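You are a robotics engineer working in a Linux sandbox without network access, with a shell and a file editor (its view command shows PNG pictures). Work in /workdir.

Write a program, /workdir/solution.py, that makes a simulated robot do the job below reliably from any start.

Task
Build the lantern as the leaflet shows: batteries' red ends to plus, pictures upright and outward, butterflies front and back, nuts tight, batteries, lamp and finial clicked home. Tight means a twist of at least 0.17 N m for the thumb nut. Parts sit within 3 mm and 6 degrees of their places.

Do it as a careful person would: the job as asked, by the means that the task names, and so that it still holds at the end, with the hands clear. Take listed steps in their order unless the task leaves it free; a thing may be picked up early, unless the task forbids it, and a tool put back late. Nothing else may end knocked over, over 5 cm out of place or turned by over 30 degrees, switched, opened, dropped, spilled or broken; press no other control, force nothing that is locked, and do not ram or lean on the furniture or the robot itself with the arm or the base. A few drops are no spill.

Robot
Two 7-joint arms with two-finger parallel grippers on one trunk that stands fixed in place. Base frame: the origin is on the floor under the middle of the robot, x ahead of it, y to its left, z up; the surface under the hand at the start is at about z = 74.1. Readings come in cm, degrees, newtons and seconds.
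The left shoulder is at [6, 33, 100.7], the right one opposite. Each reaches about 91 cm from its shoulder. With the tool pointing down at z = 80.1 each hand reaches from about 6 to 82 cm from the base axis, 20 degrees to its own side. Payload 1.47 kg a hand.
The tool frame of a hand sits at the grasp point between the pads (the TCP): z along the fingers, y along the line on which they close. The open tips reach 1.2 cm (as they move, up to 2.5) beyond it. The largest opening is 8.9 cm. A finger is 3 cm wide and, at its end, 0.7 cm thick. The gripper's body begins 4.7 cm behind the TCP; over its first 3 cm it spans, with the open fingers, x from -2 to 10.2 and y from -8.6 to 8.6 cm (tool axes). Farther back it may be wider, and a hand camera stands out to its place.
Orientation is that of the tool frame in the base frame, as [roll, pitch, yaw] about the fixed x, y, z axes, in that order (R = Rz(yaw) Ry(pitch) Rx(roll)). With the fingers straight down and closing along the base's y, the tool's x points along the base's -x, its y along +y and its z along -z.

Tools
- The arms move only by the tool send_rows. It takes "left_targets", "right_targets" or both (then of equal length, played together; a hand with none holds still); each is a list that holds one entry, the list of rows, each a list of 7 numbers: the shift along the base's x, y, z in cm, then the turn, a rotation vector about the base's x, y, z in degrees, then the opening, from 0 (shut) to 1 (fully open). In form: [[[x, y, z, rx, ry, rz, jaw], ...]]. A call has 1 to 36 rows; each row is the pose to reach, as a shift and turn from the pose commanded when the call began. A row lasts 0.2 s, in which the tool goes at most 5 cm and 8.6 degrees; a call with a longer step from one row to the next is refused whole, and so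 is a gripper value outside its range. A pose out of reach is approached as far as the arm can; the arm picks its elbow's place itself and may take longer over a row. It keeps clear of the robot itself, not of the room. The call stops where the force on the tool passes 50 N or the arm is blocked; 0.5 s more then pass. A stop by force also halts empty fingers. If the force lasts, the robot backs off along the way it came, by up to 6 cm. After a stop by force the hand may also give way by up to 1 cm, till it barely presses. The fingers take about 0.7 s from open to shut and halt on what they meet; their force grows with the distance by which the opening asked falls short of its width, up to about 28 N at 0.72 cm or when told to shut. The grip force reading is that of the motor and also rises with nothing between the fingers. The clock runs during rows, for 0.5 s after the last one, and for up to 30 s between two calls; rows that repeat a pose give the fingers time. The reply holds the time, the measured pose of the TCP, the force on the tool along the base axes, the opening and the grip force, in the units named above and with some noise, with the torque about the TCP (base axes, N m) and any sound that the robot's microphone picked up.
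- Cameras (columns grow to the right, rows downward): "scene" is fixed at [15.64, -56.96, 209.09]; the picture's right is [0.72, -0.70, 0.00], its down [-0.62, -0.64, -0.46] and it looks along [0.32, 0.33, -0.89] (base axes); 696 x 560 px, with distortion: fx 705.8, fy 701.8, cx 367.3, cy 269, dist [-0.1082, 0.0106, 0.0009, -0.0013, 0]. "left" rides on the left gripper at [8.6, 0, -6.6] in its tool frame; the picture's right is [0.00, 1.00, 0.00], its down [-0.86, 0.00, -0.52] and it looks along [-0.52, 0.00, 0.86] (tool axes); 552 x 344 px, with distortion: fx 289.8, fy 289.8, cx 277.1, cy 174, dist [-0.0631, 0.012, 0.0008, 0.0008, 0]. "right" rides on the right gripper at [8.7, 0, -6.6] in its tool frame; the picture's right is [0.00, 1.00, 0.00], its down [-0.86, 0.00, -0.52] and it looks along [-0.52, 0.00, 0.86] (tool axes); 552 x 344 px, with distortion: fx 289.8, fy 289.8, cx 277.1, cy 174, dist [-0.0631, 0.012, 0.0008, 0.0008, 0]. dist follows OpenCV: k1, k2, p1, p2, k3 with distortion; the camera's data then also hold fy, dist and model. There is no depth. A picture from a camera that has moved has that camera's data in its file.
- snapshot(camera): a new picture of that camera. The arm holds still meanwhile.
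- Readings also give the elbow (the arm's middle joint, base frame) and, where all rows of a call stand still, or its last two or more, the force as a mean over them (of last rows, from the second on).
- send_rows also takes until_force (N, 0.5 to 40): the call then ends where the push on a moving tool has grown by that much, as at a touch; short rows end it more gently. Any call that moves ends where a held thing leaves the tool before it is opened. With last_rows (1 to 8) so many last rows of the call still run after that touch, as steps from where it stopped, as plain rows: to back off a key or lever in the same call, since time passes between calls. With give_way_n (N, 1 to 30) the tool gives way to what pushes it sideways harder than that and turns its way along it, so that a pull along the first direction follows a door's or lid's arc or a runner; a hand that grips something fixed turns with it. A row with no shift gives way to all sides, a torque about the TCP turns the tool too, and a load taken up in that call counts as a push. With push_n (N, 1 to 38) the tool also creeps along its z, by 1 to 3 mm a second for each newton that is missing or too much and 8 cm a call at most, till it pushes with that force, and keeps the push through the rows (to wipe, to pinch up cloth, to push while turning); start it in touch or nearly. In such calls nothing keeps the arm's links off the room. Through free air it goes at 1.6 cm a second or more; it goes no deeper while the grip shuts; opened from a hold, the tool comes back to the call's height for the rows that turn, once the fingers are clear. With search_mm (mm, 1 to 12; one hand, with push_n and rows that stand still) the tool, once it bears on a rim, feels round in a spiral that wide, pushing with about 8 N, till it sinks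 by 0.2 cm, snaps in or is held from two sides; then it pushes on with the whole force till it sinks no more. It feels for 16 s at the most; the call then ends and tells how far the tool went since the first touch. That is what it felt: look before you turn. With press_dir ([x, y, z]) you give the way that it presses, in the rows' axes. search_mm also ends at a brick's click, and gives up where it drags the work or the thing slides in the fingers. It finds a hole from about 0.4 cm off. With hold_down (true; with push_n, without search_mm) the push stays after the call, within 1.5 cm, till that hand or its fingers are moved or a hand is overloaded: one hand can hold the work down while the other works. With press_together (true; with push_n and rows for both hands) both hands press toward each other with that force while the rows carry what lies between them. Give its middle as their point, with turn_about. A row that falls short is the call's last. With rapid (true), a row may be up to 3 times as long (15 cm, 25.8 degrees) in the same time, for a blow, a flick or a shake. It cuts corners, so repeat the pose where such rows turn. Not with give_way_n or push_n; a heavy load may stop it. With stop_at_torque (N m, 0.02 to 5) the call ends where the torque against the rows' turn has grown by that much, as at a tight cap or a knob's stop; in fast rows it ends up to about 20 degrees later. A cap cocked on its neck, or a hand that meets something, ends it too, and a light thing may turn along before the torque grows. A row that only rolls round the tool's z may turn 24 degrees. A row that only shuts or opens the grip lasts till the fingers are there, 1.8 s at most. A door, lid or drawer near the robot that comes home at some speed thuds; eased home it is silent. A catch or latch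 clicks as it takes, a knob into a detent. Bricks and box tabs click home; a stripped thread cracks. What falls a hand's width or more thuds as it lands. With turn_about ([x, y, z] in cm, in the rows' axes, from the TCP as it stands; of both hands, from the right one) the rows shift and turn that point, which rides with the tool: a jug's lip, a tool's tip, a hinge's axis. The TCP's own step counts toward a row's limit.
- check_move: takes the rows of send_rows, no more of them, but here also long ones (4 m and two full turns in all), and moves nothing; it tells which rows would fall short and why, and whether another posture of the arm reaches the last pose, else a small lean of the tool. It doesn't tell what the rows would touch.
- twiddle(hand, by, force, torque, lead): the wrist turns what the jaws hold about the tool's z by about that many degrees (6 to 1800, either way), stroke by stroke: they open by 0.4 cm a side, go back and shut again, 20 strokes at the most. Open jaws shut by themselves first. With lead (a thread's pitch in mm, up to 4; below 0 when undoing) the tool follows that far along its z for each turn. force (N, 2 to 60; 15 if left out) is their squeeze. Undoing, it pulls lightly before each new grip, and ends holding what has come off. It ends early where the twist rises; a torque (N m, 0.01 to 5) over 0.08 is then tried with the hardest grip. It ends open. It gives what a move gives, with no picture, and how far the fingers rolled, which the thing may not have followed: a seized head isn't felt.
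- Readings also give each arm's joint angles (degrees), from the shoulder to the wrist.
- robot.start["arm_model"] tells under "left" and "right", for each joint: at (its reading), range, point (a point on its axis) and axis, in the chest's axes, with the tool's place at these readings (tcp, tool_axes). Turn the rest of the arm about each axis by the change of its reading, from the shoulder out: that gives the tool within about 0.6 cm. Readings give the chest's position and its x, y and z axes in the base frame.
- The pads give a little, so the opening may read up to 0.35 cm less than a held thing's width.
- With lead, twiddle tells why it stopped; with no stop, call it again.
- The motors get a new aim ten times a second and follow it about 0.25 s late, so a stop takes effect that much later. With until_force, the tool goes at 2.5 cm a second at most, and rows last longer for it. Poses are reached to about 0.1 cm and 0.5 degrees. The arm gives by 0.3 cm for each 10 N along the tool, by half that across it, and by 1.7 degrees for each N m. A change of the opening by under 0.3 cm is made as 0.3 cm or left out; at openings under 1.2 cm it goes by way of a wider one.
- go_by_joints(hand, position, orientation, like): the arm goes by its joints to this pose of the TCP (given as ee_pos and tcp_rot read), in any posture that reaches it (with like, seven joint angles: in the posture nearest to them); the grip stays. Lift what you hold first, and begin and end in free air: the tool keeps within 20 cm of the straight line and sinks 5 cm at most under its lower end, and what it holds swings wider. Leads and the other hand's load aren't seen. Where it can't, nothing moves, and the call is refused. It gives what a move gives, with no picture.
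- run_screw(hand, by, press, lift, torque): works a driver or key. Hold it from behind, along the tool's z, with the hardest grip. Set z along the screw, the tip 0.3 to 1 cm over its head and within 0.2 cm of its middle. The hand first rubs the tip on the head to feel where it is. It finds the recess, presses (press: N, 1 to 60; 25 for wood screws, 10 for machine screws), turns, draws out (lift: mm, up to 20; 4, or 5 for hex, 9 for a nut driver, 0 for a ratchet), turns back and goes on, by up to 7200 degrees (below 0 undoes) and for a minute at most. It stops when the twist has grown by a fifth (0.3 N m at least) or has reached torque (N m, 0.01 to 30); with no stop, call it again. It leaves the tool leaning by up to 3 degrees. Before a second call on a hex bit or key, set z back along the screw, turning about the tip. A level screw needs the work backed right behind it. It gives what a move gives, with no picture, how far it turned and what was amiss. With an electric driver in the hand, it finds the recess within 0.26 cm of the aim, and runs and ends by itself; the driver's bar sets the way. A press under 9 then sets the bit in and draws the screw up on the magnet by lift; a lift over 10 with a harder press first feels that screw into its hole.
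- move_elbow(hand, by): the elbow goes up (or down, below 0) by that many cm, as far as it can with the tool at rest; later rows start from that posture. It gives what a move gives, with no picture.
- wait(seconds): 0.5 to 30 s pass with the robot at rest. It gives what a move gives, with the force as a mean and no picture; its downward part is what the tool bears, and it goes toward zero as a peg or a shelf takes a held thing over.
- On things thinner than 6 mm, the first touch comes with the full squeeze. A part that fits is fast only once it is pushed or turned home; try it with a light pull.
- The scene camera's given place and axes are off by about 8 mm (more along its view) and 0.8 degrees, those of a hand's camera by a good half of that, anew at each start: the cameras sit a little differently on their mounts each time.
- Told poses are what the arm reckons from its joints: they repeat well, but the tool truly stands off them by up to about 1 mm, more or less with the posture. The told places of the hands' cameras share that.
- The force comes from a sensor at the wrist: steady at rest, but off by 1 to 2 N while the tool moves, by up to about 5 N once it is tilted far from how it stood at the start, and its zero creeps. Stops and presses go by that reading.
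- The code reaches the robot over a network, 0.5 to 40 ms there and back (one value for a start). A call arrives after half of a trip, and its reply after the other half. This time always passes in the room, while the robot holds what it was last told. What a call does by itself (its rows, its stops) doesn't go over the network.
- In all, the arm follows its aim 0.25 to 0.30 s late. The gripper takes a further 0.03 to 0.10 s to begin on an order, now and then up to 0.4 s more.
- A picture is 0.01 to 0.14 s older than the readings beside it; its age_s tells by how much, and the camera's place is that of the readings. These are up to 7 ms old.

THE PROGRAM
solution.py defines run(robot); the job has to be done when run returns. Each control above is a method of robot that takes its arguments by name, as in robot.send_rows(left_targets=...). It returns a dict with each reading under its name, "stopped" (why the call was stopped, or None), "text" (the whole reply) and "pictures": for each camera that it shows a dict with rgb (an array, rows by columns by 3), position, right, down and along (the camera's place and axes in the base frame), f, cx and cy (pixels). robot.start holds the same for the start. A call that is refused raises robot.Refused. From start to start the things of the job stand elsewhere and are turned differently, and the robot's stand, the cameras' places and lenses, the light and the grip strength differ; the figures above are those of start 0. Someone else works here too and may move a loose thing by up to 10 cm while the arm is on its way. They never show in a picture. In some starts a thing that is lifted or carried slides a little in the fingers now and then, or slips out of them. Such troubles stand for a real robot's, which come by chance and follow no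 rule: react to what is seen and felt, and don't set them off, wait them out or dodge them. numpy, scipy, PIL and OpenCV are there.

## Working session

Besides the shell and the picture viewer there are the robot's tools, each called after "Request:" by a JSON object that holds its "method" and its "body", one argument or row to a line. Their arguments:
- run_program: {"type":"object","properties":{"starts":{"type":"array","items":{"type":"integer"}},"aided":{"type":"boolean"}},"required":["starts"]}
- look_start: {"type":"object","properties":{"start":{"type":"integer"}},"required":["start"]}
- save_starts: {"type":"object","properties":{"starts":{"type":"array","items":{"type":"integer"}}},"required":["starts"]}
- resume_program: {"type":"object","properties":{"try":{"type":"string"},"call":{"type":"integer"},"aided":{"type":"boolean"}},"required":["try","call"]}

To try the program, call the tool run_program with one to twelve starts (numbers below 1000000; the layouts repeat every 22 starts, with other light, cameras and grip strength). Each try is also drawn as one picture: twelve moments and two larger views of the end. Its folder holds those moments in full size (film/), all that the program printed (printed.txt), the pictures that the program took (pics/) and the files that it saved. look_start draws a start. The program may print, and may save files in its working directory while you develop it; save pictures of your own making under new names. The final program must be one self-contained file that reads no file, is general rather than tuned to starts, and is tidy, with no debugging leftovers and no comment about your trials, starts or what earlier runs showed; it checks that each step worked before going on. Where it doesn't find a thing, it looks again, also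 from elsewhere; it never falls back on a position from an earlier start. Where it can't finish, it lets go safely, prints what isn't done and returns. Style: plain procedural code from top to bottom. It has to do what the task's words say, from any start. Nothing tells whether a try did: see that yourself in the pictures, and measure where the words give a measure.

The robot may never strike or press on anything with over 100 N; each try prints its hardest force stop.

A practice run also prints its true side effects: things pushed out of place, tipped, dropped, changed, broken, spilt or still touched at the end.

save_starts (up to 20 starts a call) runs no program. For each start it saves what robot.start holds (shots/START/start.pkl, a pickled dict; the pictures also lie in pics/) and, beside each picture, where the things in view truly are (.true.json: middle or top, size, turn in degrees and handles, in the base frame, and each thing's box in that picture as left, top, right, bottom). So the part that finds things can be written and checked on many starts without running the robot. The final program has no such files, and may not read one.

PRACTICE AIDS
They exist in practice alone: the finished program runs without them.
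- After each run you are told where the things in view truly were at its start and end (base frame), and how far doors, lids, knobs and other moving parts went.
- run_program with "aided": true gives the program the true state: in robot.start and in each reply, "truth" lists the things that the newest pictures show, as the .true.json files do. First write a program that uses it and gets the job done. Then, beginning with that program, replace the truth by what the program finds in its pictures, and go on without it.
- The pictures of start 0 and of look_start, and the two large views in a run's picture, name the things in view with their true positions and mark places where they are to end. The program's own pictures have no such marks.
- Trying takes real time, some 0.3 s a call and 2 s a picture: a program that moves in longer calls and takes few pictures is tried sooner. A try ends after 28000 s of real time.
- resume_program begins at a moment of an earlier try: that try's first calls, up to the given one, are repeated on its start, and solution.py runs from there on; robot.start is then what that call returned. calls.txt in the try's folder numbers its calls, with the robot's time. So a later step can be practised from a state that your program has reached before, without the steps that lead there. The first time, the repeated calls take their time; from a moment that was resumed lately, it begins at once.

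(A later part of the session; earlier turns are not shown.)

```bash
cd /workdir && cat src/50_look.py src/55_handle.py
```

```text
# ---------------------------------------------------------------- looking round

TABLE_MIDDLE, TABLE_REACH = (62, -10), (38, 58)
SURVEY = ((-5, 36, -10), (-5, 58, 0), (18, 59, 0), (38, 59, 0), (42, 40, -10), (18, 36, -10))


def survey_views(shop, pitched=0):
    """Pictures of the whole table by both hands, from places given by bearing and distance from the shoulder."""
    views = []
    for hand, side in (("left", -1), ("right", 1)):
        for bearing, distance, pitch in SURVEY:
            position = shop[hand]["points"][0] + apply(turn(Z, side * bearing), [distance, 0, 4])
            go_to(shop, hand, tool_at(position, side * (bearing - 20), pitch + pitched), FULL_OPENING)
            views.append(look(shop, hand))
    return views


def viewpoints(shop, hand, point, distance):
    """Poses, well apart, from which a hand's camera looks at a point from a distance: the handiest first."""
    points, boxes, chosen = obstacles(shop), hand_boxes(0, FULL_OPENING), []
    tools = [tool_at(point, yaw, pitch) @ shift(0.52 * distance - 8.6, 0, 6.6 - 0.86 * distance)
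             for yaw in range(0, 360, 30) for pitch in (-10, 5, 20)]
    tools = [tool for tool in tools if abs(tool[1, 3]) < max(38, abs(point[1]))]
    costs = [tilt(tool) / 10 + pose_cost(shop, hand, tool, boxes, points) for tool in tools]
    for index in np.argsort(costs):
        tool = tools[index]
        if costs[index] < np.inf and hand_gap(tool, boxes, points) > 3 and all(tool[:3, 1] @ other[:3, 1] < 0.3 for other in chosen):
            chosen.append(tool)
    return chosen


def views_of(shop, point, count, distance, hands=HANDS):
    """Pictures of a point from several sides, by the hand that is at work unless only the other gets there."""
    views = []
    for hand in sorted(hands, key=lambda hand: shop[hand]["parked"]):
        for tool in viewpoints(shop, hand, point, distance)[:count - len(views)]:
            go_to(shop, hand, tool, FULL_OPENING)
            views.append(look(shop, hand))
    return views


def place_lantern(shop, pose):
    """Notes where the base stands, with all that is built on it."""
    shop["lantern"] = pose
    for thing in built(shop):
        thing["pose"] = pose @ thing["seat"]


def built(shop):
    return [thing for thing in shop["things"] if thing["seat"] is not None]


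def loose(shop, *kinds):
    """The things of some kinds that are not built in, the nearest first."""
    things = [thing for thing in shop["things"] if thing["seat"] is None and thing["kind"] in kinds]
    return sorted(things, key=lambda thing: length(thing["pose"][:2, 3]))


def count_missing(shop, kind):
    return KINDS[kind]["count"] - sum(thing["kind"] == kind for thing in shop["things"])


def calibrate_on_base(shop, base, earlier_views, count):
    """Has each hand look at the base from several sides, which gives its camera's mount and the table's height."""
    heights = []
    for hand in sorted(HANDS, key=lambda hand: shop[hand]["parked"]):
        views = views_of(shop, base["pose"][:3, 3] + 3 * Z, count, 26, [hand])
        views += [view for view in earlier_views if view["mount"] is shop[hand]["eye"]["mount"]]
        if views:
            base["pose"] = plus_side(views, calibrate(views, calibrate(views, base["pose"])))
            heights.append(base["pose"][2, 3])
    shop["table"] = np.mean(heights)


def find_missing(shop, views, middle, reach, how):
    """Adds to the shop's things those that are not known and show in the views."""
    for kind in KINDS:
        missing = count_missing(shop, kind)
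        panels = [thing["pose"] for thing in loose(shop, *PANELS)]
        if missing and kind == "rack" and len(panels) == 4:
            centre = np.mean(panels, axis=0)
            pose = shift(*centre[:2, 3], shop["table"]) @ turn(Z, heading(centre[:, 0]))
            shop["things"].append(examined(views, kind, pose, shop["things"]))
        elif missing and kind != "rack":
            shop["things"] += find(views, kind, np.r_[middle[:2], shop["table"]], reach, shop["things"], missing, how)


def apart_from_things(shop, points):
    known = np.concatenate([points_of(thing)[::3, :2] for thing in shop["things"]])
    return np.array([point for point in points if length(known - point[:2]).min() > 2]).reshape(-1, 3)


def find_clutter(shop, views):
    """Points on whatever else lies on the table, and beyond its edge."""
    grid = np.stack(np.meshgrid(np.arange(18.0, 80), np.arange(-44.0, 52), [shop["table"] + 0.6]), -1)[:, :, 0]
    covered = cv2.morphologyEx(np.uint8(colour_map(views, "bare", grid) < 0.25), cv2.MORPH_OPEN, np.ones((3, 3), np.uint8))
    points = apart_from_things(shop, grid[covered > 0])
    shop["clutter"] = np.r_[points, points + Z]


def survey(shop):
    """Finds the kit and the clutter round it."""
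    views, bases = [], []
    for pitched in (0, 8):
        if not bases:
            views += survey_views(shop, pitched)
            for hand in HANDS:
                own = [view for view in views if view["mount"] is shop[hand]["eye"]["mount"]]
                shop[hand]["eye"]["table"][:] = np.median([view["image"][::8, ::8] for view in own], axis=(0, 1, 2))
                calibrate(own)
                calibrate(own)
            bases = find(views, "base", np.r_[TABLE_MIDDLE, shop["table"]], TABLE_REACH, [], 1, {**AS_LAID, "slack": (0.6, 0.2, 0.2)})
    if not bases:
        raise LookupError("the base was not found")
    shop["table"] = bases[0]["pose"][2, 3]
    shop["things"] = bases + find(views, "leaflet", np.r_[TABLE_MIDDLE, shop["table"]], TABLE_REACH, bases, 1, AS_LAID)
    calibrate_on_base(shop, bases[0], views, 2)
    shop["things"] = bases
    find_missing(shop, views, TABLE_MIDDLE, TABLE_REACH, AS_LAID)
    find_clutter(shop, views)
    note("found", [(thing["kind"][:3], round(float(thing["quality"]), 2)) for thing in shop["things"] if thing["quality"] < 0.4], len(shop["things"]))


def find_lost(shop, views, kind, last, middle, reach):
    """Looks in the views for a part that was last known at a pose, and for any other that has left its place."""
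    for thing in loose(shop, *PARTS):
        if colour_support(views, *screens_of([thing])[0], screens_of(others_than(shop, thing)), unseen=1) < 0.15:
            note("gone", thing["kind"])
            shop["things"] = others_than(shop, thing)
    for how in (FALLEN, PROPPED):
        find_missing(shop, views, middle, reach, how)
        if kind in PANELS and count_missing(shop, kind):
            for back in find(views, "panel's back", np.r_[middle[:2], shop["table"]], reach, shop["things"], 1, how):
                ways_round = back["pose"], back["pose"] @ shift(z=8.7) @ turn(Y, 180)
                shop["things"].append({**back, "kind": kind, "pose": min(ways_round, key=lambda pose: length(step_between(last, pose)[3:]))})
    shop["clutter"] = apart_from_things(shop, shop["clutter"])
    note("searched", kind, *[np.r_[thing["pose"][:3, 3], lean(thing["pose"]), thing["quality"]] for thing in loose(shop, kind)])


def search(shop, part):
    """Looks for a part: first round the pose at which it was last known, if any, then over the whole table."""
    kind, last = part["kind"], part["pose"]
    views = [] if last is None else views_of(shop, np.r_[last[:2, 3], shop["table"] + 2], 3, 32)
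    shop["things"], shop["in doubt"] = others_than(shop, part), None
    if views:
        find_lost(shop, views, kind, last, last[:2, 3], (18, 18))
    for pitched in (4, -6):
        if count_missing(shop, kind):
            find_lost(shop, survey_views(shop, pitched), kind, UPRIGHT if last is None else last, TABLE_MIDDLE, TABLE_REACH)


def measure_lantern(shop, views):
    """Finds the lantern anew, as it shifts a little while it is worked on."""
    for spread in ([0.25, 0.25, 0.05, 0, 0, 1.5], [0.8, 0.8, 0.05, 0, 0, 6], [1.5, 1.5, 0.05, 0, 0, 12], [0.4, 0.4, 0.05, 0, 0, 3]):
        place_lantern(shop, shift(z=shop["table"] - shop["lantern"][2, 3]) @ shop["lantern"])
        sights = []
        for view in views:
            seen = [(thing["seat"], visible_edges(view, *screens_of([thing])[0], screens_of(others_than(shop, thing)))) for thing in built(shop)]
            sights.append((view, np.concatenate([np.c_[apply(seat, edges[:, :3]), edges[:, 3:] @ seat[:3, :3].T] for seat, edges in seen])))
        sights = [sight for sight in sights if len(sight[1]) >= 12]
        require(sights, "the lantern is out of sight")
        before = [inverse(camera_of(view)) @ shop["lantern"] for view, _ in sights]
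        step, support = fit(sights, lambda step: before @ from_step(step), spread)
        note("lantern", support, step)
        if support > 0.15:
            place_lantern(shop, shop["lantern"] @ from_step(step))
        if support > 0.35:
            break
    require(support > LEAST_SUPPORT, "the lantern is not where it was")


# ---------------------------------------------------------------- handling parts
# A hand's "load" is the plan that it carries out, with the part and the pose that it was taken from. From the moment
# that a hand reaches for a part till it has set it down, the part is "in doubt": after a trouble it is looked for anew.

def take(shop, part, plan):
    """Picks a part up, looking twice on the way whether it still lies there."""
    hand, kind, planned, others = plan["hand"], part["kind"], part["pose"], others_than(shop, part)
    note("take", kind, hand, plan["cost"], "tilt", tilt(planned @ plan["grip"]), tilt(plan["goal"] @ plan["grip"]), plan["width"], planned[:3, 3])
    shop["failed"].append(planned @ plan["grip"])
    go_to(shop, hand, backed_off(planned @ plan["grip"], 7), plan["opening"])
    shop["in doubt"] = part
    seen = examined([look(shop, hand)], kind, planned, others, unseen=1)
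    require(seen["quality"] > LEAST_SUPPORT, f"the {kind} was not seen in its place")
    require(length(step_between(planned, seen["pose"]) / [1, 1, 1, 10, 10, 10]) < 1.2, f"the {kind} has moved")
    require(move(shop, hand, backed_off(seen["pose"] @ plan["grip"], 2 * plan["depth"] + 1.5), 6), "the hand met something")
    part["pose"], support = fit_pose([look(shop, hand)], KINDS[kind]["shape"], seen["pose"], [0.15, 0.15, 0.03, 0, 0, 2], screens_of(others))
    note("near", kind, seen["quality"], support, step_between(seen["pose"], part["pose"]))
    require(support > LEAST_SUPPORT, f"the {kind} was not seen between the fingers")
    tool = part["pose"] @ plan["grip"]
    move(shop, hand, tool, 2.5, until_force=6)
    require(length(step_between(tool_of(shop, hand), tool)[:3]) < 0.35, f"the fingers met something beside the {kind}")
    if finger_height(tool, plan["width"]) < points_of(part)[:, 2].min() + 0.05:
        lift(shop, hand, -0.8, 0.5, until_force=3)
    set_opening(shop, hand, 0)
    if abs(opening_of(shop, hand) + 0.1 - plan["width"]) > 0.45:
        set_opening(shop, hand, plan["opening"])
        raise RuntimeError(f"the fingers missed the {kind}")
    shop["failed"].pop()
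    shop[hand]["load"] = {**plan, "part": part, "source": part["pose"]}
    lift(shop, hand, 3, 6)
    require(holding(shop, hand), f"the {kind} slipped out")


def measure_load(shop, hand, view):
    """Finds how the part lies in the fingers, where it may have slid down. Returns whether it was seen there."""
    load, tool = shop[hand]["load"], view["tool"]
    kind, was, best = load["part"]["kind"], tool @ inverse(load["grip"]), LEAST_SUPPORT
    require(holding(shop, hand), f"the {kind} slipped out")
    pivot = shift(*apply(tool, (tip_depth(load["width"]) - load["depth"]) * Z)) @ turn(Z, heading(tool[:3, 1]) - 90)
    for spread in ([0.08, 0.04, 0.35, 0.3, 1.5, 1.5], [0.4, 0.04, 0.7, 0.5, 6, 2]):
        pose, support = fit_pose([view], KINDS[kind]["shape"], was, spread, pivot=pivot)
        note("load", kind, support, step_between(np.eye(4), inverse(pivot) @ pose @ inverse(was) @ pivot))
        if support > best:
            load["part"]["pose"], load["grip"], best = pose, inverse(pose) @ tool, support + 0.05
        if support > 0.5:
            break
    return best > LEAST_SUPPORT


def height_over(shop, hand, goal):
    return (tool_of(shop, hand) @ inverse(shop[hand]["load"]["grip"]) - goal)[2, 3]


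def lower(shop, hand, goal):
    """Lowers the load till it touches, the last bit slowly."""
    if lift(shop, hand, 0.6 - height_over(shop, hand, goal), 2, until_force=6):
        lift(shop, hand, -1.2, 0.8, until_force=5)


def let_go(shop, hand, rise):
    load = shop[hand]["load"]
    load["part"]["pose"] = tool_of(shop, hand) @ inverse(load["grip"])
    set_opening(shop, hand, load["width"] + LETTING_GO)
    shop[hand]["load"] = None
    lift(shop, hand, rise)


def set_down(shop, hand, goal):
    """Puts the load down on the table."""
    load = shop[hand]["load"]
    go_to(shop, hand, shift(z=3) @ goal @ load["grip"])
    measure_load(shop, hand, look(shop, hand))
    move(shop, hand, shift(z=2) @ goal @ load["grip"], 6)
    lower(shop, hand, goal)
    require(holding(shop, hand), f"the {load['part']['kind']} slipped out")
    note("set down", height_over(shop, hand, goal))
    let_go(shop, hand, 5)
    load["part"]["pose"], shop["in doubt"] = goal, None


def free_hand(shop, hand):
    """Puts back what a hand still holds, and draws the hand up."""
    if holding(shop, hand):
        set_down(shop, hand, shop[hand]["load"]["source"])
    elif shop[hand]["load"]:
        part = shop[hand]["load"]["part"]
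        let_go(shop, hand, 3)
        part["pose"] = shift(z=shop["table"] - points_of(part)[:, 2].min()) @ part["pose"]
    elif tool_of(shop, hand)[2, 3] < shop["table"] + 18:
        move(shop, hand, backed_off(tool_of(shop, hand), 5), 6)


def persist(shop, action, *arguments):
    """Does an action. After each trouble it frees the hands, looks for the part that is in doubt, and tries again."""
    for attempt in range(10):
        try:
            for hand in HANDS if attempt else ():
                free_hand(shop, hand)
            if shop["in doubt"]:
                search(shop, shop["in doubt"])
            return action(shop, *arguments)
        except (RuntimeError, shop["robot"].Refused) as error:
            trouble = str(error)
            print(f"Trying again, as {trouble}.")
            note("TROUBLE", trouble)
    raise LookupError(trouble)
```

```bash
cd /workdir && cat src/60_job.py
```

```text
# ---------------------------------------------------------------- the leaflet's steps

TWIST = 0.24    # N m on each nut, well over the 0.17 that count as tight


def steps():
    """For each part in the leaflet's order: its seat in the base's frame, the turns about its z that do as well, how it
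    is set down, how high over the seat it may first touch ("slack") and, if it may be pressed, the height of its top."""
    def step(kind, seat, turns, heights, slack, **more):
        return {**PLAINLY, "kind": kind, "seat": seat, "turns": turns, "heights": heights, "slack": slack,
                "clicks": False, "part": None, **more}
    sides = (("butterfly", 0), ("tulip", 90), ("butterfly", 180), ("tulip", 270))
    return ([step("battery", shift(0, y, 2.75) @ turn(Y, 90), (0, -8, 8), (13, 2.2), 1.2, clicks=True, top=0.7)
             for y in (-1.4, 1.4)]
            + [step("lamp", shift(z=PLATE_TOP), (0, 180), (13, 2.8), 0.6, clicks=True, top=4.8),
               step("shade", shift(z=4.06), ROUND, (11, 3.5), 0.5)]
            + [step("post", shift(x, y, 1.5), SQUARE, (13.5,), 0.5) for x, y in RODS]
            + [step(kind, turn(Z, side) @ shift(0, -4.6, PLATE_TOP), [0], (13, 9.9), 6, top=8.7, ledge=ROD_TOP + 0.3, slide=5.5)
               for kind, side in sides]
            + [step("frame", shift(z=FRAME_TOP - 1), SQUARE, (4.5,), 0.5)]
            + [step("nut", shift(x, y, FRAME_TOP), ROUND, (6, 2.4), 0.75, most_tilt=3) for x, y in RODS]
            + [step("roof", shift(z=11.1), ROUND, (5, 2.4), 0.35),
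               step("finial", shift(z=15.1), ROUND, (6, 2.4), 0.65, clicks=True, top=3.25)])


def goals_of(shop, step):
    return [(shop["lantern"] @ step["seat"] @ turn(Z, angle), 0) for angle in step["turns"]]


def job_cost(shop, pose):
    """How awkward it would be, with the base at a pose, to build in the parts that are not round."""
    trial, total = {**shop, "things": [dict(thing) for thing in shop["things"]], "lantern": pose}, 0
    loose(trial, "base")[0].update(seat=UPRIGHT, pose=pose)
    for step in steps():
        for part in loose(trial, step["kind"])[:1]:
            if step["turns"] != ROUND:
                plan = best_plan(trial, part, part["pose"], goals_of(trial, step), step)
                if not plan and step["kind"] not in PANELS:
                    plan = best_plan(trial, part, part["pose"], [(part["pose"], 10)], PLAINLY)
                total += plan["cost"] if plan else 80
            part.update(seat=step["seat"], pose=pose @ step["seat"])
    return total


def stand_base(shop):
    """Stands the base where the hands can best bring all parts to it, unless its own place is about as good."""
    if not loose(shop, "base"):
        raise LookupError("the base was not found")
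    base = loose(shop, "base")[0]
    goals = [min([shift(*place) @ turn(Z, yaw + side) for side in SQUARE], key=lambda goal: abs(step_between(base["pose"], goal)[5]))
             for place in free_places(shop, base, 11)[:3] for yaw in (0, 45)]
    plan = best_plan(shop, base, base["pose"], [(goal, job_cost(shop, goal)) for goal in goals], PLAINLY)
    if plan and plan["cost"] < job_cost(shop, base["pose"]):
        take(shop, base, plan)
        set_down(shop, plan["hand"], plan["goal"])
    calibrate_on_base(shop, base, [], 3)
    base["seat"] = UPRIGHT
    place_lantern(shop, base["pose"])


def next_move(shop, step):
    """The part to take next and its plan, and whether that is for the step's seat. If no part can go there directly,
    one is first laid nearer or on another face, or a neighbour that hems it in is moved away."""
    parts, goals = loose(shop, step["kind"]), goals_of(shop, step)
    for part in parts:
        plan = best_plan(shop, part, part["pose"], goals, step)
        if plan:
            return part, plan, True
    for part in parts:
        plan = relay_plan(shop, part, goals, step)
        if plan:
            return part, plan, False
    movable = [thing for thing in loose(shop, *PARTS) if thing["kind"] not in PANELS and thing is not parts[0]]
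    for neighbour in sorted(movable, key=lambda thing: length(points_of(thing) - parts[0]["pose"][:3, 3]).min())[:3]:
        plan = best_plan(shop, neighbour, neighbour["pose"], [(stop, 0) for stop in stopovers(shop, neighbour)], PLAINLY)
        if plan and relay_plan({**shop, "things": others_than(shop, neighbour)}, parts[0], goals, step):
            return neighbour, plan, False
    shop["in doubt"] = parts[0]
    raise RuntimeError(f"the {step['kind']} cannot be reached")


def line_up(shop, hand, seat, heights):
    """Brings the load to these heights over its seat, measuring both in the same picture before each move."""
    load = shop[hand]["load"]
    for height in heights:
        view = look(shop, hand)
        require(measure_load(shop, hand, view), f"the {load['part']['kind']} was not seen in the fingers")
        measure_lantern(shop, [view])
        require(move(shop, hand, shift(z=height) @ shop["lantern"] @ seat @ load["grip"], 6), "the hand was stopped over the seat")


def insert(shop, hand, step, seat):
    """Lowers the load into its seat. Where it catches, it feels for the way in or is lined up anew a little aside."""
    load, heights = shop[hand]["load"], step["heights"]
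    go_to(shop, hand, shift(z=heights[0]) @ shop["lantern"] @ seat @ load["grip"])
    line_up(shop, hand, seat, heights[1:])
    for aside in np.r_[np.zeros((2, 3)), 0.15 * circle(4)]:
        line_up(shop, hand, shift(*aside) @ seat, heights[-1:])
        goal = shift(z=shop["table"]) @ seat
        if step["kind"] in PANELS:
            lift(shop, hand, shop["table"] + step["ledge"] - finger_height(tool_of(shop, hand), load["width"]), 2, until_force=6)
        else:
            lower(shop, hand, goal)
            note("touch", step["kind"], height_over(shop, hand, goal))
            if height_over(shop, hand, goal) > step["slack"] and holding(shop, hand):
                push_down(shop, hand, 8, search_mm=3)
        note("in", step["kind"], height_over(shop, hand, goal))
        require(holding(shop, hand), f"the {step['kind']} slipped out")
        if height_over(shop, hand, goal) < step["slack"] or shop["clicked"]:
            return
        lift(shop, hand, heights[-1] - height_over(shop, hand, goal), 4)
    shop["failed"].append(load["source"] @ load["grip"])
    raise RuntimeError(f"the {step['kind']} did not go in")


def roll(shop, hand, angle, rate, lead=0.0, **options):
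    """Turns the tool clockwise by rate degrees a row, sinking by lead for each turn. Returns whether a twist stopped it."""
    count = int(abs(angle) / rate) + 1
    send(shop, hand, [np.array([0, 0, -lead / 360, 0, 0, -1]) * angle * row / count for row in range(1, count + 1)], **options)
    return "torque" in (shop["reply"]["stopped"] or "")


def tighten(shop, hand):
    """Runs the held nut down its thread stroke by stroke, then twists it slowly from a fresh grip till it is tight."""
    def wrist():
        return shop["reply"][hand + "_joint angles"][6]
    for _ in range(14):
        snug = roll(shop, hand, max(150 - wrist(), 0), 14, lead=0.1, stop_at_torque=0.08)
        set_opening(shop, hand, shop[hand]["load"]["width"] + 0.8)
        roll(shop, hand, max(-150 - wrist(), -90 if snug else -360), 23)
        set_opening(shop, hand, 0)
        require(holding(shop, hand), "the nut came off its rod")
        if snug and roll(shop, hand, 70, 2, stop_at_torque=TWIST):
            return
    raise RuntimeError("the nut did not get tight")


def put_in(shop, step):
    """Fetches the step's part, and leaves it in its seat."""
    if not loose(shop, step["kind"]):
        search(shop, {"kind": step["kind"], "pose": None})
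    if not loose(shop, step["kind"]):
        raise LookupError(f"the {step['kind']} was not found")
    for _ in range(4):
        part, plan, direct = next_move(shop, step)
        take(shop, part, plan)
        if direct:
            break
        set_down(shop, plan["hand"], plan["goal"])
    require(direct, f"the {step['kind']} cannot be taken the way its seat needs")
    hand, seat, shop["clicked"] = plan["hand"], inverse(shop["lantern"]) @ plan["goal"], False
    insert(shop, hand, step, seat)
    for force in (12, 22, 30):
        if step["clicks"] and not shop["clicked"]:
            push_down(shop, hand, force)
            note("pushed", step["kind"], force, height_over(shop, hand, shift(z=shop["table"]) @ seat))
    if step["kind"] == "nut":
        tighten(shop, hand)
    let_go(shop, hand, max(6, shop["table"] + ROD_TOP + 4 - tool_of(shop, hand)[2, 3]))
    step["part"], part["seat"], shop["in doubt"] = part, seat, None
    place_lantern(shop, shop["lantern"])


def press(shop, step, force):
    """Presses on the step's part with the shut fingertips. Returns how far its top then stands too high."""
    top, points = step["part"]["pose"][:3, 3] + (step["top"] + tip_depth(0)) * Z, obstacles(shop, step["part"])
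    choices = itertools.product(HANDS, [tool_at(top, heading(shop["lantern"][:3, 0]) + yaw) for yaw in SQUARE])
    hand, tool = min(choices, key=lambda choice: pose_cost(shop, *choice, hand_boxes(0, 0), points))
    require(pose_cost(shop, hand, tool, hand_boxes(0, 0), points) < np.inf, f"the {step['kind']} cannot be pressed")
    go_to(shop, hand, shift(z=step["slack"] + 1) @ tool)
    move(shop, hand, shift(z=-0.5) @ tool, 2, until_force=5)
    push_down(shop, hand, force)
    proud = tool_of(shop, hand)[2, 3] - tool[2, 3]
    note("pressed", step["kind"], proud)
    lift(shop, hand, max(6, shop["table"] + ROD_TOP + 4 - top[2]))
    return proud


def looks_seated(shop, part, views):
    measure_lantern(shop, views)
    pose, support = fit_pose(views, *screens_of([part])[0], [0.1, 0.1, 0.3, 1, 1, 2], screens_of(others_than(shop, part)))
    note("seated", part["kind"], support, step_between(part["pose"], pose))
    return support > LEAST_SUPPORT and np.all(np.abs(step_between(part["pose"], pose)) < [0.3, 0.3, 0.3, 6, 6, 6])


def build_in(shop, step):
    """Does one step, and checks by sound, touch and sight that it has worked."""
    if not step["part"]:
        put_in(shop, step)
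    part, hand = step["part"], min(HANDS, key=lambda hand: shop[hand]["parked"])
    seated = looks_seated(shop, part, [look(shop, hand)])
    if step["clicks"] and not shop["clicked"]:
        require(press(shop, step, 38) < 0.15 or shop["clicked"], f"the {step['kind']} did not click home")
    if seated or looks_seated(shop, part, views_of(shop, points_of(part).mean(axis=0), 3, 24)):
        return
    if step["kind"] in PANELS and abs(press(shop, step, 10)) < 0.3:
        return
    if not shop["clicked"] and step["kind"] != "nut":
        step["part"], part["seat"], shop["in doubt"] = None, None, part
    raise RuntimeError(f"the {step['kind']} does not sit in its place")


def withdraw(shop):
    for hand in sorted(HANDS, key=lambda hand: shop[hand]["parked"]):
        free_hand(shop, hand)
        park(shop, hand)


def build(shop, todo):
    while todo:
        checkpoint(shop, todo)
        persist(shop, build_in, todo[0])
        todo.pop(0)


def run(robot):
    shop = {"robot": robot, "reply": robot.start, "table": 74.1, "things": [], "clutter": np.zeros((0, 3)),
            "failed": [], "in doubt": None, "clicked": False}
    for hand in HANDS:
        shop[hand] = {**read_arm(robot.start, hand), "jaw": FULL_OPENING, "load": None, "parked": False,
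                      "eye": {"mount": np.eye(4), "table": np.ones(3, np.float32)}}
        shop["reply"] = robot.move_elbow(hand=hand, by=12)
    todo = steps()
    try:
        persist(shop, survey)
        persist(shop, stand_base)
        build(shop, todo)
        print("The lantern is built.")
    except LookupError as error:
        print(f"Giving up, as {error}. Not built in: {', '.join(step['kind'] for step in todo)}.")
        note("GIVING UP", traceback.format_exc()[-400:])
    shop["in doubt"] = None
    try:
        persist(shop, withdraw)
    except LookupError as error:
        print(f"The hands could not be parked, as {error}.")
```

```bash
cd /workdir && cat src/10_basics.py src/25_kinds.py src/35_find.py; cat dev/wrap.py dev/mk.sh dev/off.py dev/p.sh
```

```text
"""Builds the lantern kit. Lengths are in cm, angles in degrees, poses are 4 x 4 matrices in the robot's base frame."""
import itertools

import cv2
import numpy as np
from scipy.spatial.transform import Rotation

HANDS = ("left", "right")
X, Y, Z = np.eye(3)


# ---------------------------------------------------------------- poses

def shift(x=0.0, y=0.0, z=0.0):
    pose = np.eye(4)
    pose[:3, 3] = x, y, z
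    return pose


def spins(axis, angles):
    """Rotation matrices about one axis, one for each angle."""
    angles = np.radians(angles)[..., None, None]
    cross = np.array([[0, -axis[2], axis[1]], [axis[2], 0, -axis[0]], [-axis[1], axis[0], 0]])
    return np.eye(3) + np.sin(angles) * cross + (1 - np.cos(angles)) * (cross @ cross)


def turn(axis, angle):
    pose = np.eye(4)
    pose[:3, :3] = spins(axis, np.float64(angle))
    return pose


def from_step(step):
    """The pose for a shift and a rotation vector."""
    pose = shift(*step[:3])
    pose[:3, :3] = Rotation.from_rotvec(step[3:], degrees=True).as_matrix()
    return pose


def step_between(start, end):
    """The shift and the rotation vector, in base axes, that lead from one pose to another."""
    rotation = Rotation.from_matrix(end[:3, :3] @ start[:3, :3].T)
    return np.r_[end[:3, 3] - start[:3, 3], rotation.as_rotvec(degrees=True)]


def inverse(pose):
    return np.linalg.inv(pose)


def apply(pose, points):
    return np.asarray(points) @ pose[:3, :3].T + pose[:3, 3]


def length(vectors):
    return np.linalg.norm(vectors, axis=-1)


def unit(vectors):
    return vectors / np.maximum(length(vectors), 1e-9)[..., None]


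def heading(vector):
    return np.degrees(np.arctan2(vector[1], vector[0]))


def wrapped(angle, period=360):
    return (angle + period / 2) % period - period / 2


def lean(pose):
    """The angle between a pose's z and straight up."""
    return np.degrees(np.arccos(np.clip(pose[2, 2], -1, 1)))


# ---------------------------------------------------------------- arm kinematics

def read_arm(start, hand):
    model = start["arm_model"][hand]
    chest = np.array(start["chest position"], float)
    tool = shift(*(chest + model["tcp"]))
    tool[:3, :3] = Rotation.from_euler("xyz", start[hand + "_tcp_rot"], degrees=True).as_matrix()
    return {"at": np.array(model["at"]), "range": np.array(model["range"]), "points": chest + model["point"],
            "axes": unit(np.array(model["axis"])), "tool": tool}


def arm_shape(arm, joints):
    """The places of the seven joints and the tool's pose in a posture."""
    link = np.eye(4)
    places = []
    for point, axis, angle in zip(arm["points"], arm["axes"], joints - arm["at"]):
        places.append(apply(link, point))
        link = link @ shift(*point) @ turn(axis, angle) @ shift(*-point)
    return np.array(places), link @ arm["tool"]


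def angles_for_dot(fixed, axis, turned, value):
    """Both turns about axis after which turned has the given dot product with fixed (nan where there is none)."""
    along = (fixed @ axis) * (turned @ axis)
    cosine, sine = turned @ fixed - along, turned @ np.cross(fixed, axis)
    with np.errstate(invalid="ignore"):
        spread = np.arccos((value - along) / np.hypot(cosine, sine))
    return np.degrees([np.arctan2(sine, cosine) + spread, np.arctan2(sine, cosine) - spread])


def angle_about(axis, start, end):
    cosine = np.sum(start * end, -1) - (start @ axis) * (end @ axis)
    return np.degrees(np.arctan2(np.cross(start, end) @ axis, cosine))


def within_reach(arm, pose):
    """Whether the outstretched arm would be long enough for a pose."""
    places = arm["points"][[0, 3, 4, 6]]
    return length(apply(pose @ inverse(arm["tool"]), places[3]) - places[0]) < length(np.diff(places, axis=0)).sum()


def postures(arm, pose):
    """The postures that reach a pose well inside the joints' ranges, the most relaxed first."""
    axes, at = arm["axes"], arm["at"]
    shoulder, elbow, wrist, flange = arm["points"][[0, 3, 4, 6]]
    last = pose @ inverse(arm["tool"])
    q7 = np.arange(-168.0, 169.0, 3.0) - at[6]
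    link6 = last[:3, :3] @ spins(axes[6], -q7)
    back = shoulder - apply(last, flange) - link6 @ (wrist - flange)
    upper, fore = shoulder - elbow, wrist - elbow
    bends = angles_for_dot(upper, axes[3], fore, (upper @ upper + fore @ fore - length(back) ** 2) / 2)
    q4 = np.max(wrapped(bends + at[3] - 20) + 20, axis=0) - at[3]
    if not np.any(q4 + at[3] > 40):
        return np.zeros((0, 7))
    back6 = np.einsum("nij,ni->nj", link6, back)
    back4 = spins(axes[3], -q4) @ upper - fore
    found = []
    for q6 in angles_for_dot(axes[4], axes[5], back6, back4 @ axes[4]):
        q5 = angle_about(axes[4], np.einsum("nij,nj->ni", spins(axes[5], q6), back6), back4)
        link3 = link6 @ spins(axes[5], -q6) @ spins(axes[4], -q5) @ spins(axes[3], -q4)
        for q2 in angles_for_dot(axes[0], axes[1], axes[2], link3 @ axes[2] @ axes[0]):
            q1 = angle_about(axes[0], spins(axes[1], q2) @ axes[2], link3 @ axes[2])
            q3 = angle_about(axes[2], axes[0] @ link3, axes[0] @ spins(axes[1], q2))
            found.append(wrapped(np.stack([q1, q2, q3, q4, q5, q6, q7], 1) + at))
    found = np.concatenate(found)
    inside = np.all((found > arm["range"][:, 0] + 6) & (found < arm["range"][:, 1] - 6), axis=1)
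    found = found[inside & (found[:, 3] > 40) & (found[:, 3] < 160) & np.all(np.abs(found[:, [0, 2, 4]]) < 105, axis=1)]
    return found[np.argsort(strain(found))]


def strain(joints):
    """How awkward a posture is: twisted links, a nearly straight elbow or a last joint near its end."""
    return ((joints[..., 2] / 45) ** 2 + (joints[..., 4] / 70) ** 2 + (np.maximum(60 - joints[..., 3], 0) / 20) ** 2
            + (np.maximum(np.abs(joints[..., 6]) - 150, 0) / 18) ** 2)



def lying(radius, middle):
    return shift(-middle, 0, radius) @ turn(Y, 90)


def toppled(angles, middle, period, twists):
    """The rests of a panel that has tipped by these angles towards its picture's side."""
    return [(shift(0, middle * np.sin(np.radians(angle)), 0.15) @ turn(X, angle), period, twists) for angle in angles]


def pinches(middle, width, depth, headings, slants):
    """Ways to pinch a part round the origin of the pose middle, coming down its z or slanting about the line on
    which the fingers close. The tips go as far as depth past that point."""
    return [(middle @ turn(Z, around) @ turn(Y, 180 + slant), width, depth)
            for around in headings for slant in sorted({sign * slant for slant in slants for sign in (1, -1)})]


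UPRIGHT, IN_RACK = np.eye(4), shift(z=0.6)
ROUND, SQUARE = range(0, 360, 15), range(0, 360, 90)
SLANTS = (0, 10, 20, 28, 35, 45)
PANELS = ("butterfly", "tulip")
PANEL_PINCHES = pinches(shift(z=8.1), 7.8, 0.6, (90, 270), SLANTS + (55, 62, 90))

# For each kind: its shape, how many there are, the ways to pinch it, the ways it may rest, and more of them after a
# fall. A rest is a pose, the turn after which the colours look the same, and the twists that only the edges tell apart.
KINDS = {
    "base": {"shape": base_shape(), "count": 1, "rests": [(UPRIGHT, 90, (0, 90))],
             "pinches": pinches(shift(z=2.7), 5.7, 0.7, (90, 270), [0])},
    "frame": {"shape": frame_shape(), "count": 1, "rests": [(UPRIGHT, 90, [0])],
              "pinches": sum((pinches(turn(Z, side) @ shift(0, 4.4, 0.55), 3.2, 0.4, (0, 180), SLANTS) for side in SQUARE), [])},
    "butterfly": {"shape": panel_shape(("blue", -3.3, 3.3, 7.4, 8.3), ("orange", -3, 3, 4.2, 6.8)), "count": 2,
                  "rests": [(IN_RACK, 180, (0, 180))], "falls": toppled([-90], 6, 360, [0]), "pinches": PANEL_PINCHES},
    "tulip": {"shape": panel_shape(("crimson", -1.7, 1.7, 4.6, 7.4)), "count": 2,
              "rests": [(IN_RACK, 0, range(0, 360, 24))], "falls": toppled([-90], 6, 0, range(0, 360, 24)), "pinches": PANEL_PINCHES},
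    "panel's back": {"shape": block("paper", -3.9, 3.9, -0.15, 0.15, 0, 8.7), "count": 0,
                     "rests": [], "falls": toppled([90], 4.35, 90, (0, 90))},
    "rack": {"shape": rack_shape(), "count": 1},
    "leaflet": {"shape": leaflet_shape(), "count": 1, "rests": [(turn(X, -30), 360, [0])]},
    "roof": {"shape": roof_shape(), "count": 1, "rests": [(UPRIGHT, 0, [0])],
             "pinches": pinches(shift(z=3.3), 2.98, 0.6, ROUND, SLANTS[:4])},
    "lamp": {"shape": lamp_shape(), "count": 1, "rests": [(UPRIGHT, 90, (0, 90))],
             "pinches": pinches(shift(z=3.2), 2.4, 0.8, ROUND, [0]) + pinches(shift(z=1.5), 5.8, 0.8, (0, 180), SLANTS[1:])
             + pinches(shift(z=1.5), 6.3, 0.8, (90, 270), SLANTS[1:])},
    "shade": {"shape": shade_shape(), "count": 1, "rests": [(UPRIGHT, 0, [0]), (lying(1.6, 2.6), 180, [0])],
              "pinches": pinches(shift(z=4.2), 3.2, 1.2, ROUND, SLANTS + (90,))},
    "post": {"shape": post_shape(), "count": 4, "rests": [(UPRIGHT, 0, (0, 30, 60)), (lying(1.1, 4.6), 180, [0])],
             "pinches": pinches(shift(z=8), 2.2, 1.2, SQUARE, SLANTS) + pinches(shift(z=4.6), 2.2, 1, SQUARE, (70, 90, 110))},
    "battery": {"shape": battery_shape(), "count": 2, "rests": [(lying(0.7, 0), 360, [0])],
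                "pinches": pinches(UPRIGHT, 1.4, 0.35, (0, 180, -8, 8, 172, 188), [90 + way * slant for slant in SLANTS for way in (-1, 1)])
                + pinches(turn(Y, -90), 5, 0.55, (90, 270), SLANTS)},
    "finial": {"shape": finial_shape(), "count": 1, "rests": [(UPRIGHT, 0, [0]), (lying(0.93, 1.7) @ turn(Y, -6), 360, [0])],
               "pinches": pinches(shift(z=2.1), 2.3, 0.9, ROUND, SLANTS + (55, 70, 90, 110))
               + pinches(shift(z=1.65) @ turn(Y, -90), 3.3, 0.9, (90, 270), SLANTS)},
    "nut": {"shape": nut_shape(), "count": 4, "rests": [(UPRIGHT, 0, [0])],
            "pinches": pinches(shift(z=0.9), 2.24, 0.55, ROUND, SLANTS)},
}
PARTS = [kind for kind in KINDS if "pinches" in KINDS[kind]]


# ---------------------------------------------------------------- finding things

# Ranges of hue, saturation and brightness, in a picture that is scaled so that the table is a grey of brightness 1.
COLOURS = {
    "wood": (2, 37, 0.22, 2, 0.15, 1.7), "black": (-999, 999, -1, 0.22, -1, 0.75), "white": (-999, 999, -1, 0.18, 1.36, 9),
    "paper": (-999, 999, -1, 0.3, 1.25, 9), "amber": (28, 60, 0.28, 2, 0.3, 9), "brass": (25, 72, 0.27, 2, 0.4, 9),
    "blue": (184, 226, 0.2, 2, 0.4, 9), "orange": (7, 32, 0.5, 2, 0.4, 9), "crimson": (-26, 8, 0.48, 2, 0.3, 9),
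    "teal": (158, 197, 0.35, 2, 0.3, 9), "green": (95, 156, 0.24, 2, 0.3, 9), "red": (-17, 19, 0.45, 2, 0.8, 9),
    "pink": (-55, -3, 0.26, 2, 0.6, 9), "bare": (-999, 999, -1, 0.2, 0.62, 9),
}
LEAST_SUPPORT = 0.25

# How things are looked for: whether they may have fallen over, on which levels over the table, how far their height
# and their two tilts may be off, and the least quality that counts as found.
AS_LAID = {"fallen": False, "levels": [0], "slack": (0.1, 0.2, 0.2), "least": 0.2}
FALLEN = {**AS_LAID, "fallen": True, "least": 0.45}
PROPPED = {"fallen": True, "levels": (0.3, PLATE_TOP, FRAME_TOP), "slack": (0.5, 5, 5), "least": 0.33}


def tint(view, colour):
    """How much each pixel is of a colour, from 0 to 1."""
    if colour not in view["tints"]:
        hue, saturation, value = cv2.split(cv2.cvtColor(cv2.blur(view["image"], (3, 3)) / view["table"], cv2.COLOR_RGB2HSV))
        h0, h1, s0, s1, v0, v1 = COLOURS[colour]
        inside = np.minimum.reduce([((h1 - h0) / 2 - np.abs(wrapped(hue - (h0 + h1) / 2))) / 8, (saturation - s0) / 0.12,
                                    (s1 - saturation) / 0.12, (value - v0) / 0.2, (v1 - value) / 0.2])
        view["tints"][colour] = np.uint8(np.clip(inside + 0.5, 0, 1) * view["open"])
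    return view["tints"][colour]


def colour_spots(shape):
    """For each colour of a shape, points that lie well inside its solids of that colour."""
    spots = {}
    for solid in shape["solids"]:
        if solid["colour"]:
            middle, half = solid["cloud"].mean(axis=0), np.ptp(solid["cloud"], axis=0) / 2
            spots.setdefault(solid["colour"], []).extend(middle + (solid["cloud"] - middle) * np.maximum(1 - 0.5 / half, 0.5))
    return {colour: np.random.default_rng(0).permutation(points)[:40] for colour, points in spots.items()}


def spots_around(points):
    """Points beside a group of points, each as high as the highest of those near it."""
    trials = (points[:, None] + 1.5 * circle(12)).reshape(-1, 3)
    gaps = length(trials[:, None, :2] - points[:, :2])
    trials[:, 2] = np.where(gaps < 2.2, points[:, 2], 0).max(axis=1)
    return trials[gaps.min(axis=1) > 1.35]


def colour_map(views, colour, level):
    """For a grid of points, the share of the views that show a colour there."""
    shown, seen = np.zeros(level.shape[:2], np.float32), np.zeros(level.shape[:2], np.float32)
    for view in views:
        pixels = pixels_of(view, level)
        shown += sample(tint(view, colour), pixels)
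        seen += sample(view["open"], pixels)
    return shown / (seen + 40)


def likely_places(views, shape, rest, period, middle, reach):
    """Places on the level of middle and within reach of it where the colours of a resting shape show, the best first."""
    cell, footprint = 0.4, apply(rest, cloud_of(shape))[:, :2]
    xs, ys = [np.arange(-r, r, cell) for r in reach]
    grid = np.stack(np.meshgrid(xs, ys, [0]), -1)[:, :, 0] + middle
    maps, patterns = {}, []
    for colour, spots in colour_spots(shape).items():
        inside = apply(rest, spots)
        outside = spots_around(inside)
        beyond = length(outside[:, None, :2] - footprint).min(axis=1) > 0.6
        outside = outside[beyond] if beyond.sum() > 3 else outside
        patterns.append((colour, inside, outside[::len(outside) // 30 + 1]))
    best, best_yaw = np.zeros(grid.shape[:2]), np.zeros(grid.shape[:2])
    for yaw in range(0, max(period, 1), 5 if np.ptp(footprint) > 10 else 10):
        scores = []
        for colour, inside, outside in patterns:
            scores.append(0)
            for points, weight in ((inside, 1 / len(inside)), (outside, -0.5 / len(outside))):
                for x, y, z in np.rint(apply(turn(Z, yaw), points) / [cell, cell, 0.7]).astype(int):
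                    if (colour, z) not in maps:
                        maps[colour, z] = np.pad(colour_map(views, colour, grid + 0.7 * z * Z), 64)
                    scores[-1] += weight * maps[colour, z][64 + y:, 64 + x:][:len(ys), :len(xs)]
        score = np.prod(np.maximum(scores, 0), axis=0) ** (1 / len(scores))
        best, best_yaw = np.maximum(best, score), np.where(score > best, yaw, best_yaw)
    peaks = np.argwhere((best >= cv2.dilate(best, np.ones((9, 9)))) & (best > max(0.15, 0.3 * best.max())))
    return [shift(*grid[row, column]) @ turn(Z, best_yaw[row, column]) for row, column in sorted(peaks, key=lambda peak: -best[tuple(peak)])]


def colour_support(views, shape, pose, screens, unseen=0.0):
    """How well the views show the shape's colours where it is, from 0 to 1."""
    shares = []
    for colour, spots in colour_spots(shape).items():
        spots = apply(pose, spots)
        covers = screens + [({"solids": [solid]}, pose) for solid in shape["solids"] if solid["colour"] != colour]
        shown = np.concatenate([sample(tint(view, colour), pixels_of(view, spots)[None])[0][in_sight(view, spots, covers)]
                                for view in views])
        shares += [shown.mean() / 255] if len(shown) > 3 else []
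    return np.prod(shares) ** (1 / len(shares)) if shares else unseen


def screens_of(things):
    return [(KINDS[thing["kind"]]["shape"], thing["pose"]) for thing in things]


def points_of(thing):
    return apply(thing["pose"], cloud_of(KINDS[thing["kind"]]["shape"]))


def overlaps(thing, others):
    """Whether a thing would share its room with one of the others."""
    shape = KINDS[thing["kind"]]["shape"]
    spots = apply(thing["pose"], np.concatenate(list(colour_spots(shape).values())))
    for other_shape, pose in screens_of(others):
        local = apply(inverse(pose), spots)
        inside = [np.all(local @ solid["planes"][:, :3].T < solid["planes"][:, 3] + 0.15, axis=1) for solid in other_shape["solids"]]
        same = other_shape is shape and length(pose[:3, 3] - thing["pose"][:3, 3]) < 1.2 + 0.3 * np.ptp(cloud_of(shape)[:, 0])
        if same or np.any(inside, axis=0).mean() > 0.2:
            return True
    return False


def examined(views, kind, pose, others, slack=AS_LAID["slack"], unseen=0.0):
    """The thing of a kind that fits the views best near a pose, with how well it does as its "quality"."""
    shape, screens = KINDS[kind]["shape"], screens_of(others)
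    wide = [0.35 + 0.04 * np.ptp(cloud_of(shape)[:, 0]), 0.5, *slack, 7]
    for spread in (wide, wide, [0.15, 0.15, 0.1, 0.5, 0.5, 2]):
        pivot = shift(*apply(pose, cloud_of(shape).mean(axis=0))) @ turn(Z, heading(pose[:3, 1]) - 90)
        pose, support = fit_pose(views, shape, pose, spread, screens, pivot)
    return {"kind": kind, "pose": pose, "seat": None, "quality": support * np.sqrt(colour_support(views, shape, pose, screens, unseen))}


def find(views, kind, middle, reach, others, count, how):
    """Up to count things of a kind that rest within reach of a point on the table."""
    shape, found, chosen = KINDS[kind]["shape"], [], []
    rests = KINDS[kind]["rests"] + (KINDS[kind].get("falls", []) if how["fallen"] else [])
    for (rest, period, twists), level in itertools.product(rests, how["levels"]):
        places = likely_places(views, shape, rest, period, middle + level * Z, reach)[:30]
        poses = (place @ turn(Z, twist) @ rest for place in places for twist in twists)
        likely = (pose for pose in poses if not overlaps({"kind": kind, "pose": pose}, others)
                  and colour_support(views, shape, pose, screens_of(others)) > 0.25)
        found += [examined(views, kind, pose, others, how["slack"]) for pose in itertools.islice(likely, (2 * count + 2) * len(twists))]
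    for thing in sorted(found, key=lambda thing: -thing["quality"]):
        if thing["quality"] > how["least"] and not overlaps(thing, others + chosen):
            chosen.append(thing)
    return chosen[:count]


def plus_side(views, pose):
    """The base's pose, turned so that its x points to the red plus marks."""
    def redness(turned):
        marks = apply(turned, np.concatenate([0.15 * circle(4) + [1, y, PLATE_TOP] for y in (-1.4, 1.4)]))
        shown = np.concatenate([sample(view["image"], pixels_of(view, marks)[None])[0][in_sight(view, marks, [])] for view in views])
        return np.mean(np.log((shown[:, 0] + 5) / (shown[:, 1] + 5))) if len(shown) else 0
    return max(pose, pose @ turn(Z, 180), key=redness)


# ---- development wrapper
import pickle, time, traceback, os
np.set_printoptions(precision=2, suppress=True, linewidth=220)
DEV = dict(n=0, log=[], truth=None, t=0)
def fmt(a):
    if isinstance(a, str): return a
    try: return str(np.round(np.array(a, float), 2).tolist()).replace(', ', ' ')
    except Exception: return str(a)
def trace(*a): print(*a, file=open('trace.txt', 'a'))
def note(*a): trace(f"#{DEV['n']} t{DEV['t']:.0f}", *map(fmt, a))
def checkpoint(shop, todo):
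    note('=== STEP', len(steps()) - len(todo), todo[0]['kind'] if todo else 'end', 'cpu', time.process_time())
    pickle.dump((DEV['n'], {k: v for k, v in shop.items() if k not in ('robot', 'reply')}, {k: v for k, v in shop['reply'].items() if k != 'pictures'}), open(f'state{len(steps()) - len(todo)}.pkl', 'wb'))
class Spy:
    def __init__(s, r): s.r = r; s.start = r.start; s.Refused = r.Refused
    def __getattr__(s, name):
        def call(**kw):
            try: r = getattr(s.r, name)(**kw)
            except s.Refused as e:
                DEV['log'].append((name, kw, str(e))); note('REFUSED', name, str(e)[:200]); raise
            DEV['n'] += 1; DEV['t'] = r.get('time_s', DEV['t']); q = dict(r)
            q['pictures'] = {c: {**p, 'rgb': cv2.imencode('.png', np.asarray(p['rgb']))[1]} for c, p in (r.get('pictures') or {}).items()}
            DEV['log'].append((name, kw, q))
            if name == 'snapshot': DEV['truth'] = r.get('truth')
            else:
                h = kw.get('hand') or ('left' if 'left_targets' in kw else 'right')
                extra = [l for l in r['text'].split('\n') if not l.startswith(('left_', 'right_', 'chest', 'time_s')) and 'joints allow' not in l]
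                opts = {k: v for k, v in kw.items() if k not in ('hand', 'like', 'position', 'orientation') and not k.endswith('targets')}
                if h + '_ee_pos' in r: trace(f"   .{DEV['n']} {name[:4]} {h[0]}", opts or '', fmt(r[h + '_ee_pos']), 'F', fmt(r[h + '_force']), 'T', fmt(r[h + '_wrist_torque']), 'o', r[h + '_opening'], *extra)
            return r
        return call
real_run = run
def run(robot):
    try:
        if RESUME:
            k, (n, shop, _) = RESUME; shop['robot'] = Spy(robot); shop['reply'] = _; DEV['n'] = n
            resumed(shop, k)
        else: real_run(Spy(robot))
    except Exception: trace(traceback.format_exc()[-1500:]); print(traceback.format_exc()[-150:])
    finally:
        pickle.dump(({k: v for k, v in robot.start.items() if k != 'pictures'}, DEV['log']), open('log.pkl', 'wb')); note('END cpu', time.process_time())
def resumed(shop, k): build(shop, steps()[k:])
RESUME = None
#!/bin/bash
# dev/mk.sh            -> dev solution.py ; dev/mk.sh RUN STEP -> resume version (prints call number)
cd /workdir; cat src/*.py dev/wrap.py > solution.py
if [ -n "$1" ]; then python - "$@" <<'P'
import sys,pickle,base64,zlib
b=open(f'runs/{sys.argv[1]}/state{sys.argv[2]}.pkl','rb').read();print('call',pickle.loads(b)[0])
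open('solution.py','a').write(f"import base64,zlib\nRESUME=({sys.argv[2]},pickle.loads(zlib.decompress(base64.b64decode({base64.b64encode(zlib.compress(b))!r}))))\n")
P
fi
[ -n "$3" ] && cat "$3" >> solution.py
python -m py_compile solution.py
import pickle,time,sys,os,glob
os.environ['OMP_NUM_THREADS']=os.environ['OPENBLAS_NUM_THREADS']='1'
sys.path.insert(0,'/workdir/dev')
for f in sorted(glob.glob('/workdir/src/*.py')): exec(compile(open(f).read(),f,'exec'))
cv2.setNumThreads(1)
import data
np.set_printoptions(precision=2,suppress=True,linewidth=200)
TRUTH=pickle.load(open('/workdir/dev/truth22.pkl','rb'))
def load(P,mounts=None):
    mounts=mounts or {h:np.eye(4) for h in HANDS};V=[]
    tab={h:np.median([p['rgb'][::8,::8] for p in P if p.get('hand','right')==h][:6] or [P[0]['rgb']],(0,1,2)).astype('f4') for h in HANDS}
    for p in P:
        h=p.get('hand','right')
        if 'tools' in p: T=p['tools'][h]; o=p['openings'][h]
        else: T=shift(*p['tcp'][0]);T[:3,:3]=p['tcp'][1]; o=p.get('opening',8.88)
        v=make_view(p,T,o,dict(mount=mounts[h],table=tab[h]));v.update(hand=h,tag=p['tag'],opening=o);V.append(v)
    return V,mounts
def PP(x,y,z,yaw): return shift(x,y,z)@turn(Z,yaw)
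def crop(v,pts,size=400,pad=10,text=''):
    uv=pixels_of(v,pts);c=(uv.min(0)+uv.max(0))/2;r=(uv.max(0)-uv.min(0)).max()/2+pad;k=-size/2/r
    im=cv2.warpAffine(v['image'][:,:,::-1],np.array([[k,0,size/2-k*c[0]],[0,k,size/2-k*c[1]]]),(size,size),flags=cv2.INTER_CUBIC)
    im=(255*(im.clip(0,255)/255)**.7).astype('u1')
    for q in (uv-c)*k+size/2: cv2.circle(im,tuple(np.round(q).astype(int).tolist()),1,(0,255,0),-1)
    cv2.putText(im,text,(3,14),0,.45,(0,255,255),1)
    return im
def tile(ims,cols=4,out='view/s.png'):
    ims=list(ims)
    while len(ims)%cols: ims.append(ims[0]*0)
    cv2.imwrite('/workdir/'+out,np.vstack([np.hstack(ims[i:i+cols]) for i in range(0,len(ims),cols)]))
class Log:
    """L=Log('014_start1'); L.state(k) -> shop; L.view(n, shop) -> view of snapshot call n; L.truth(n)"""
    def __init__(s,run):
        s.dir=glob.glob(f'/workdir/runs/{run}*')[0];s.start,log=pickle.load(open(s.dir+'/log.pkl','rb'));log=[l for l in log if not isinstance(l[2],str)]
        import re
        txt=open(s.dir+('/trace.txt' if os.path.exists(s.dir+'/trace.txt') else '/printed.txt')).read();s.txt=txt
        last=int(re.findall(r'#(\d+) t\d+ END',txt)[-1]);s.calls={last-len(log)+1+i:l for i,l in enumerate(log)}
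    def state(s,k):
        n,shop,reply=pickle.load(open(f'{s.dir}/state{k}.pkl','rb'));shop['reply']=reply;return shop
    def reply(s,n):
        while s.calls[n][0]=='snapshot':n-=1
        return s.calls[n][2]
    def view(s,n,shop):
        name,kw,r=s.calls[n];h=kw['camera'];p=dict(r['pictures'][h]);p['rgb']=cv2.imdecode(p['rgb'],-1);q={'reply':s.reply(n)}
        v=make_view(p,tool_of(q,h),opening_of(q,h),shop[h]['eye']);v['hand']=h;return v
    def truth(s,n): return s.calls[n][2].get('truth')
    def snaps(s,a=0,b=1e9): return [n for n,c in s.calls.items() if c[0]=='snapshot' and a<=n<=b]
def drawn(v,things=(),text='',k=1.0):
    im=(255*(v['image'][:,:,::-1].clip(0,255)/255)**.7).astype('u1');im=cv2.resize(im,None,fx=k,fy=k,interpolation=cv2.INTER_CUBIC)
    for t in things:
        e=visible_edges(v,KINDS[t['kind']]['shape'],t['pose'],screens_of([o for o in things if o is not t]))
        for q in (pixels_of(v,apply(t['pose'],e[:,:3]))+.5)*k-.5: im[int(round(q[1])),int(round(q[0]))]=(0,255,0)
    cv2.putText(im,text,(3,14),0,.5,(0,255,255),1);return im
#!/bin/bash
# dev/p.sh RUN [from [to]] : compact print; notes + calls with options/stops/sounds
awk -v a=${2:-0} -v b=${3:-99999} '{ if (match($0,/^ *[.#][0-9]+/)) { s=substr($0,RSTART,RLENGTH); gsub(/[ .#]/,"",s); n=s+0 } if (n>=a && n<=b) print }' $(ls /workdir/runs/$1*/trace.txt /workdir/runs/$1*/printed.txt 2>/dev/null | tail -1) | grep -E "${PAT:-^[^ ]|^  [^ ]|heard|stopped|push_n|twid|reach}" | sed -E 's/stopped in row ([0-9]+) \((left|right) hand\): the force on the tool changed.*/STOP/; s/; the commanded pose.*//; s/-0\.0( |\])/0\1/g; s/([ \[])0\.0( |\])/\10\2/g' | cut -c1-${W:-220}
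```

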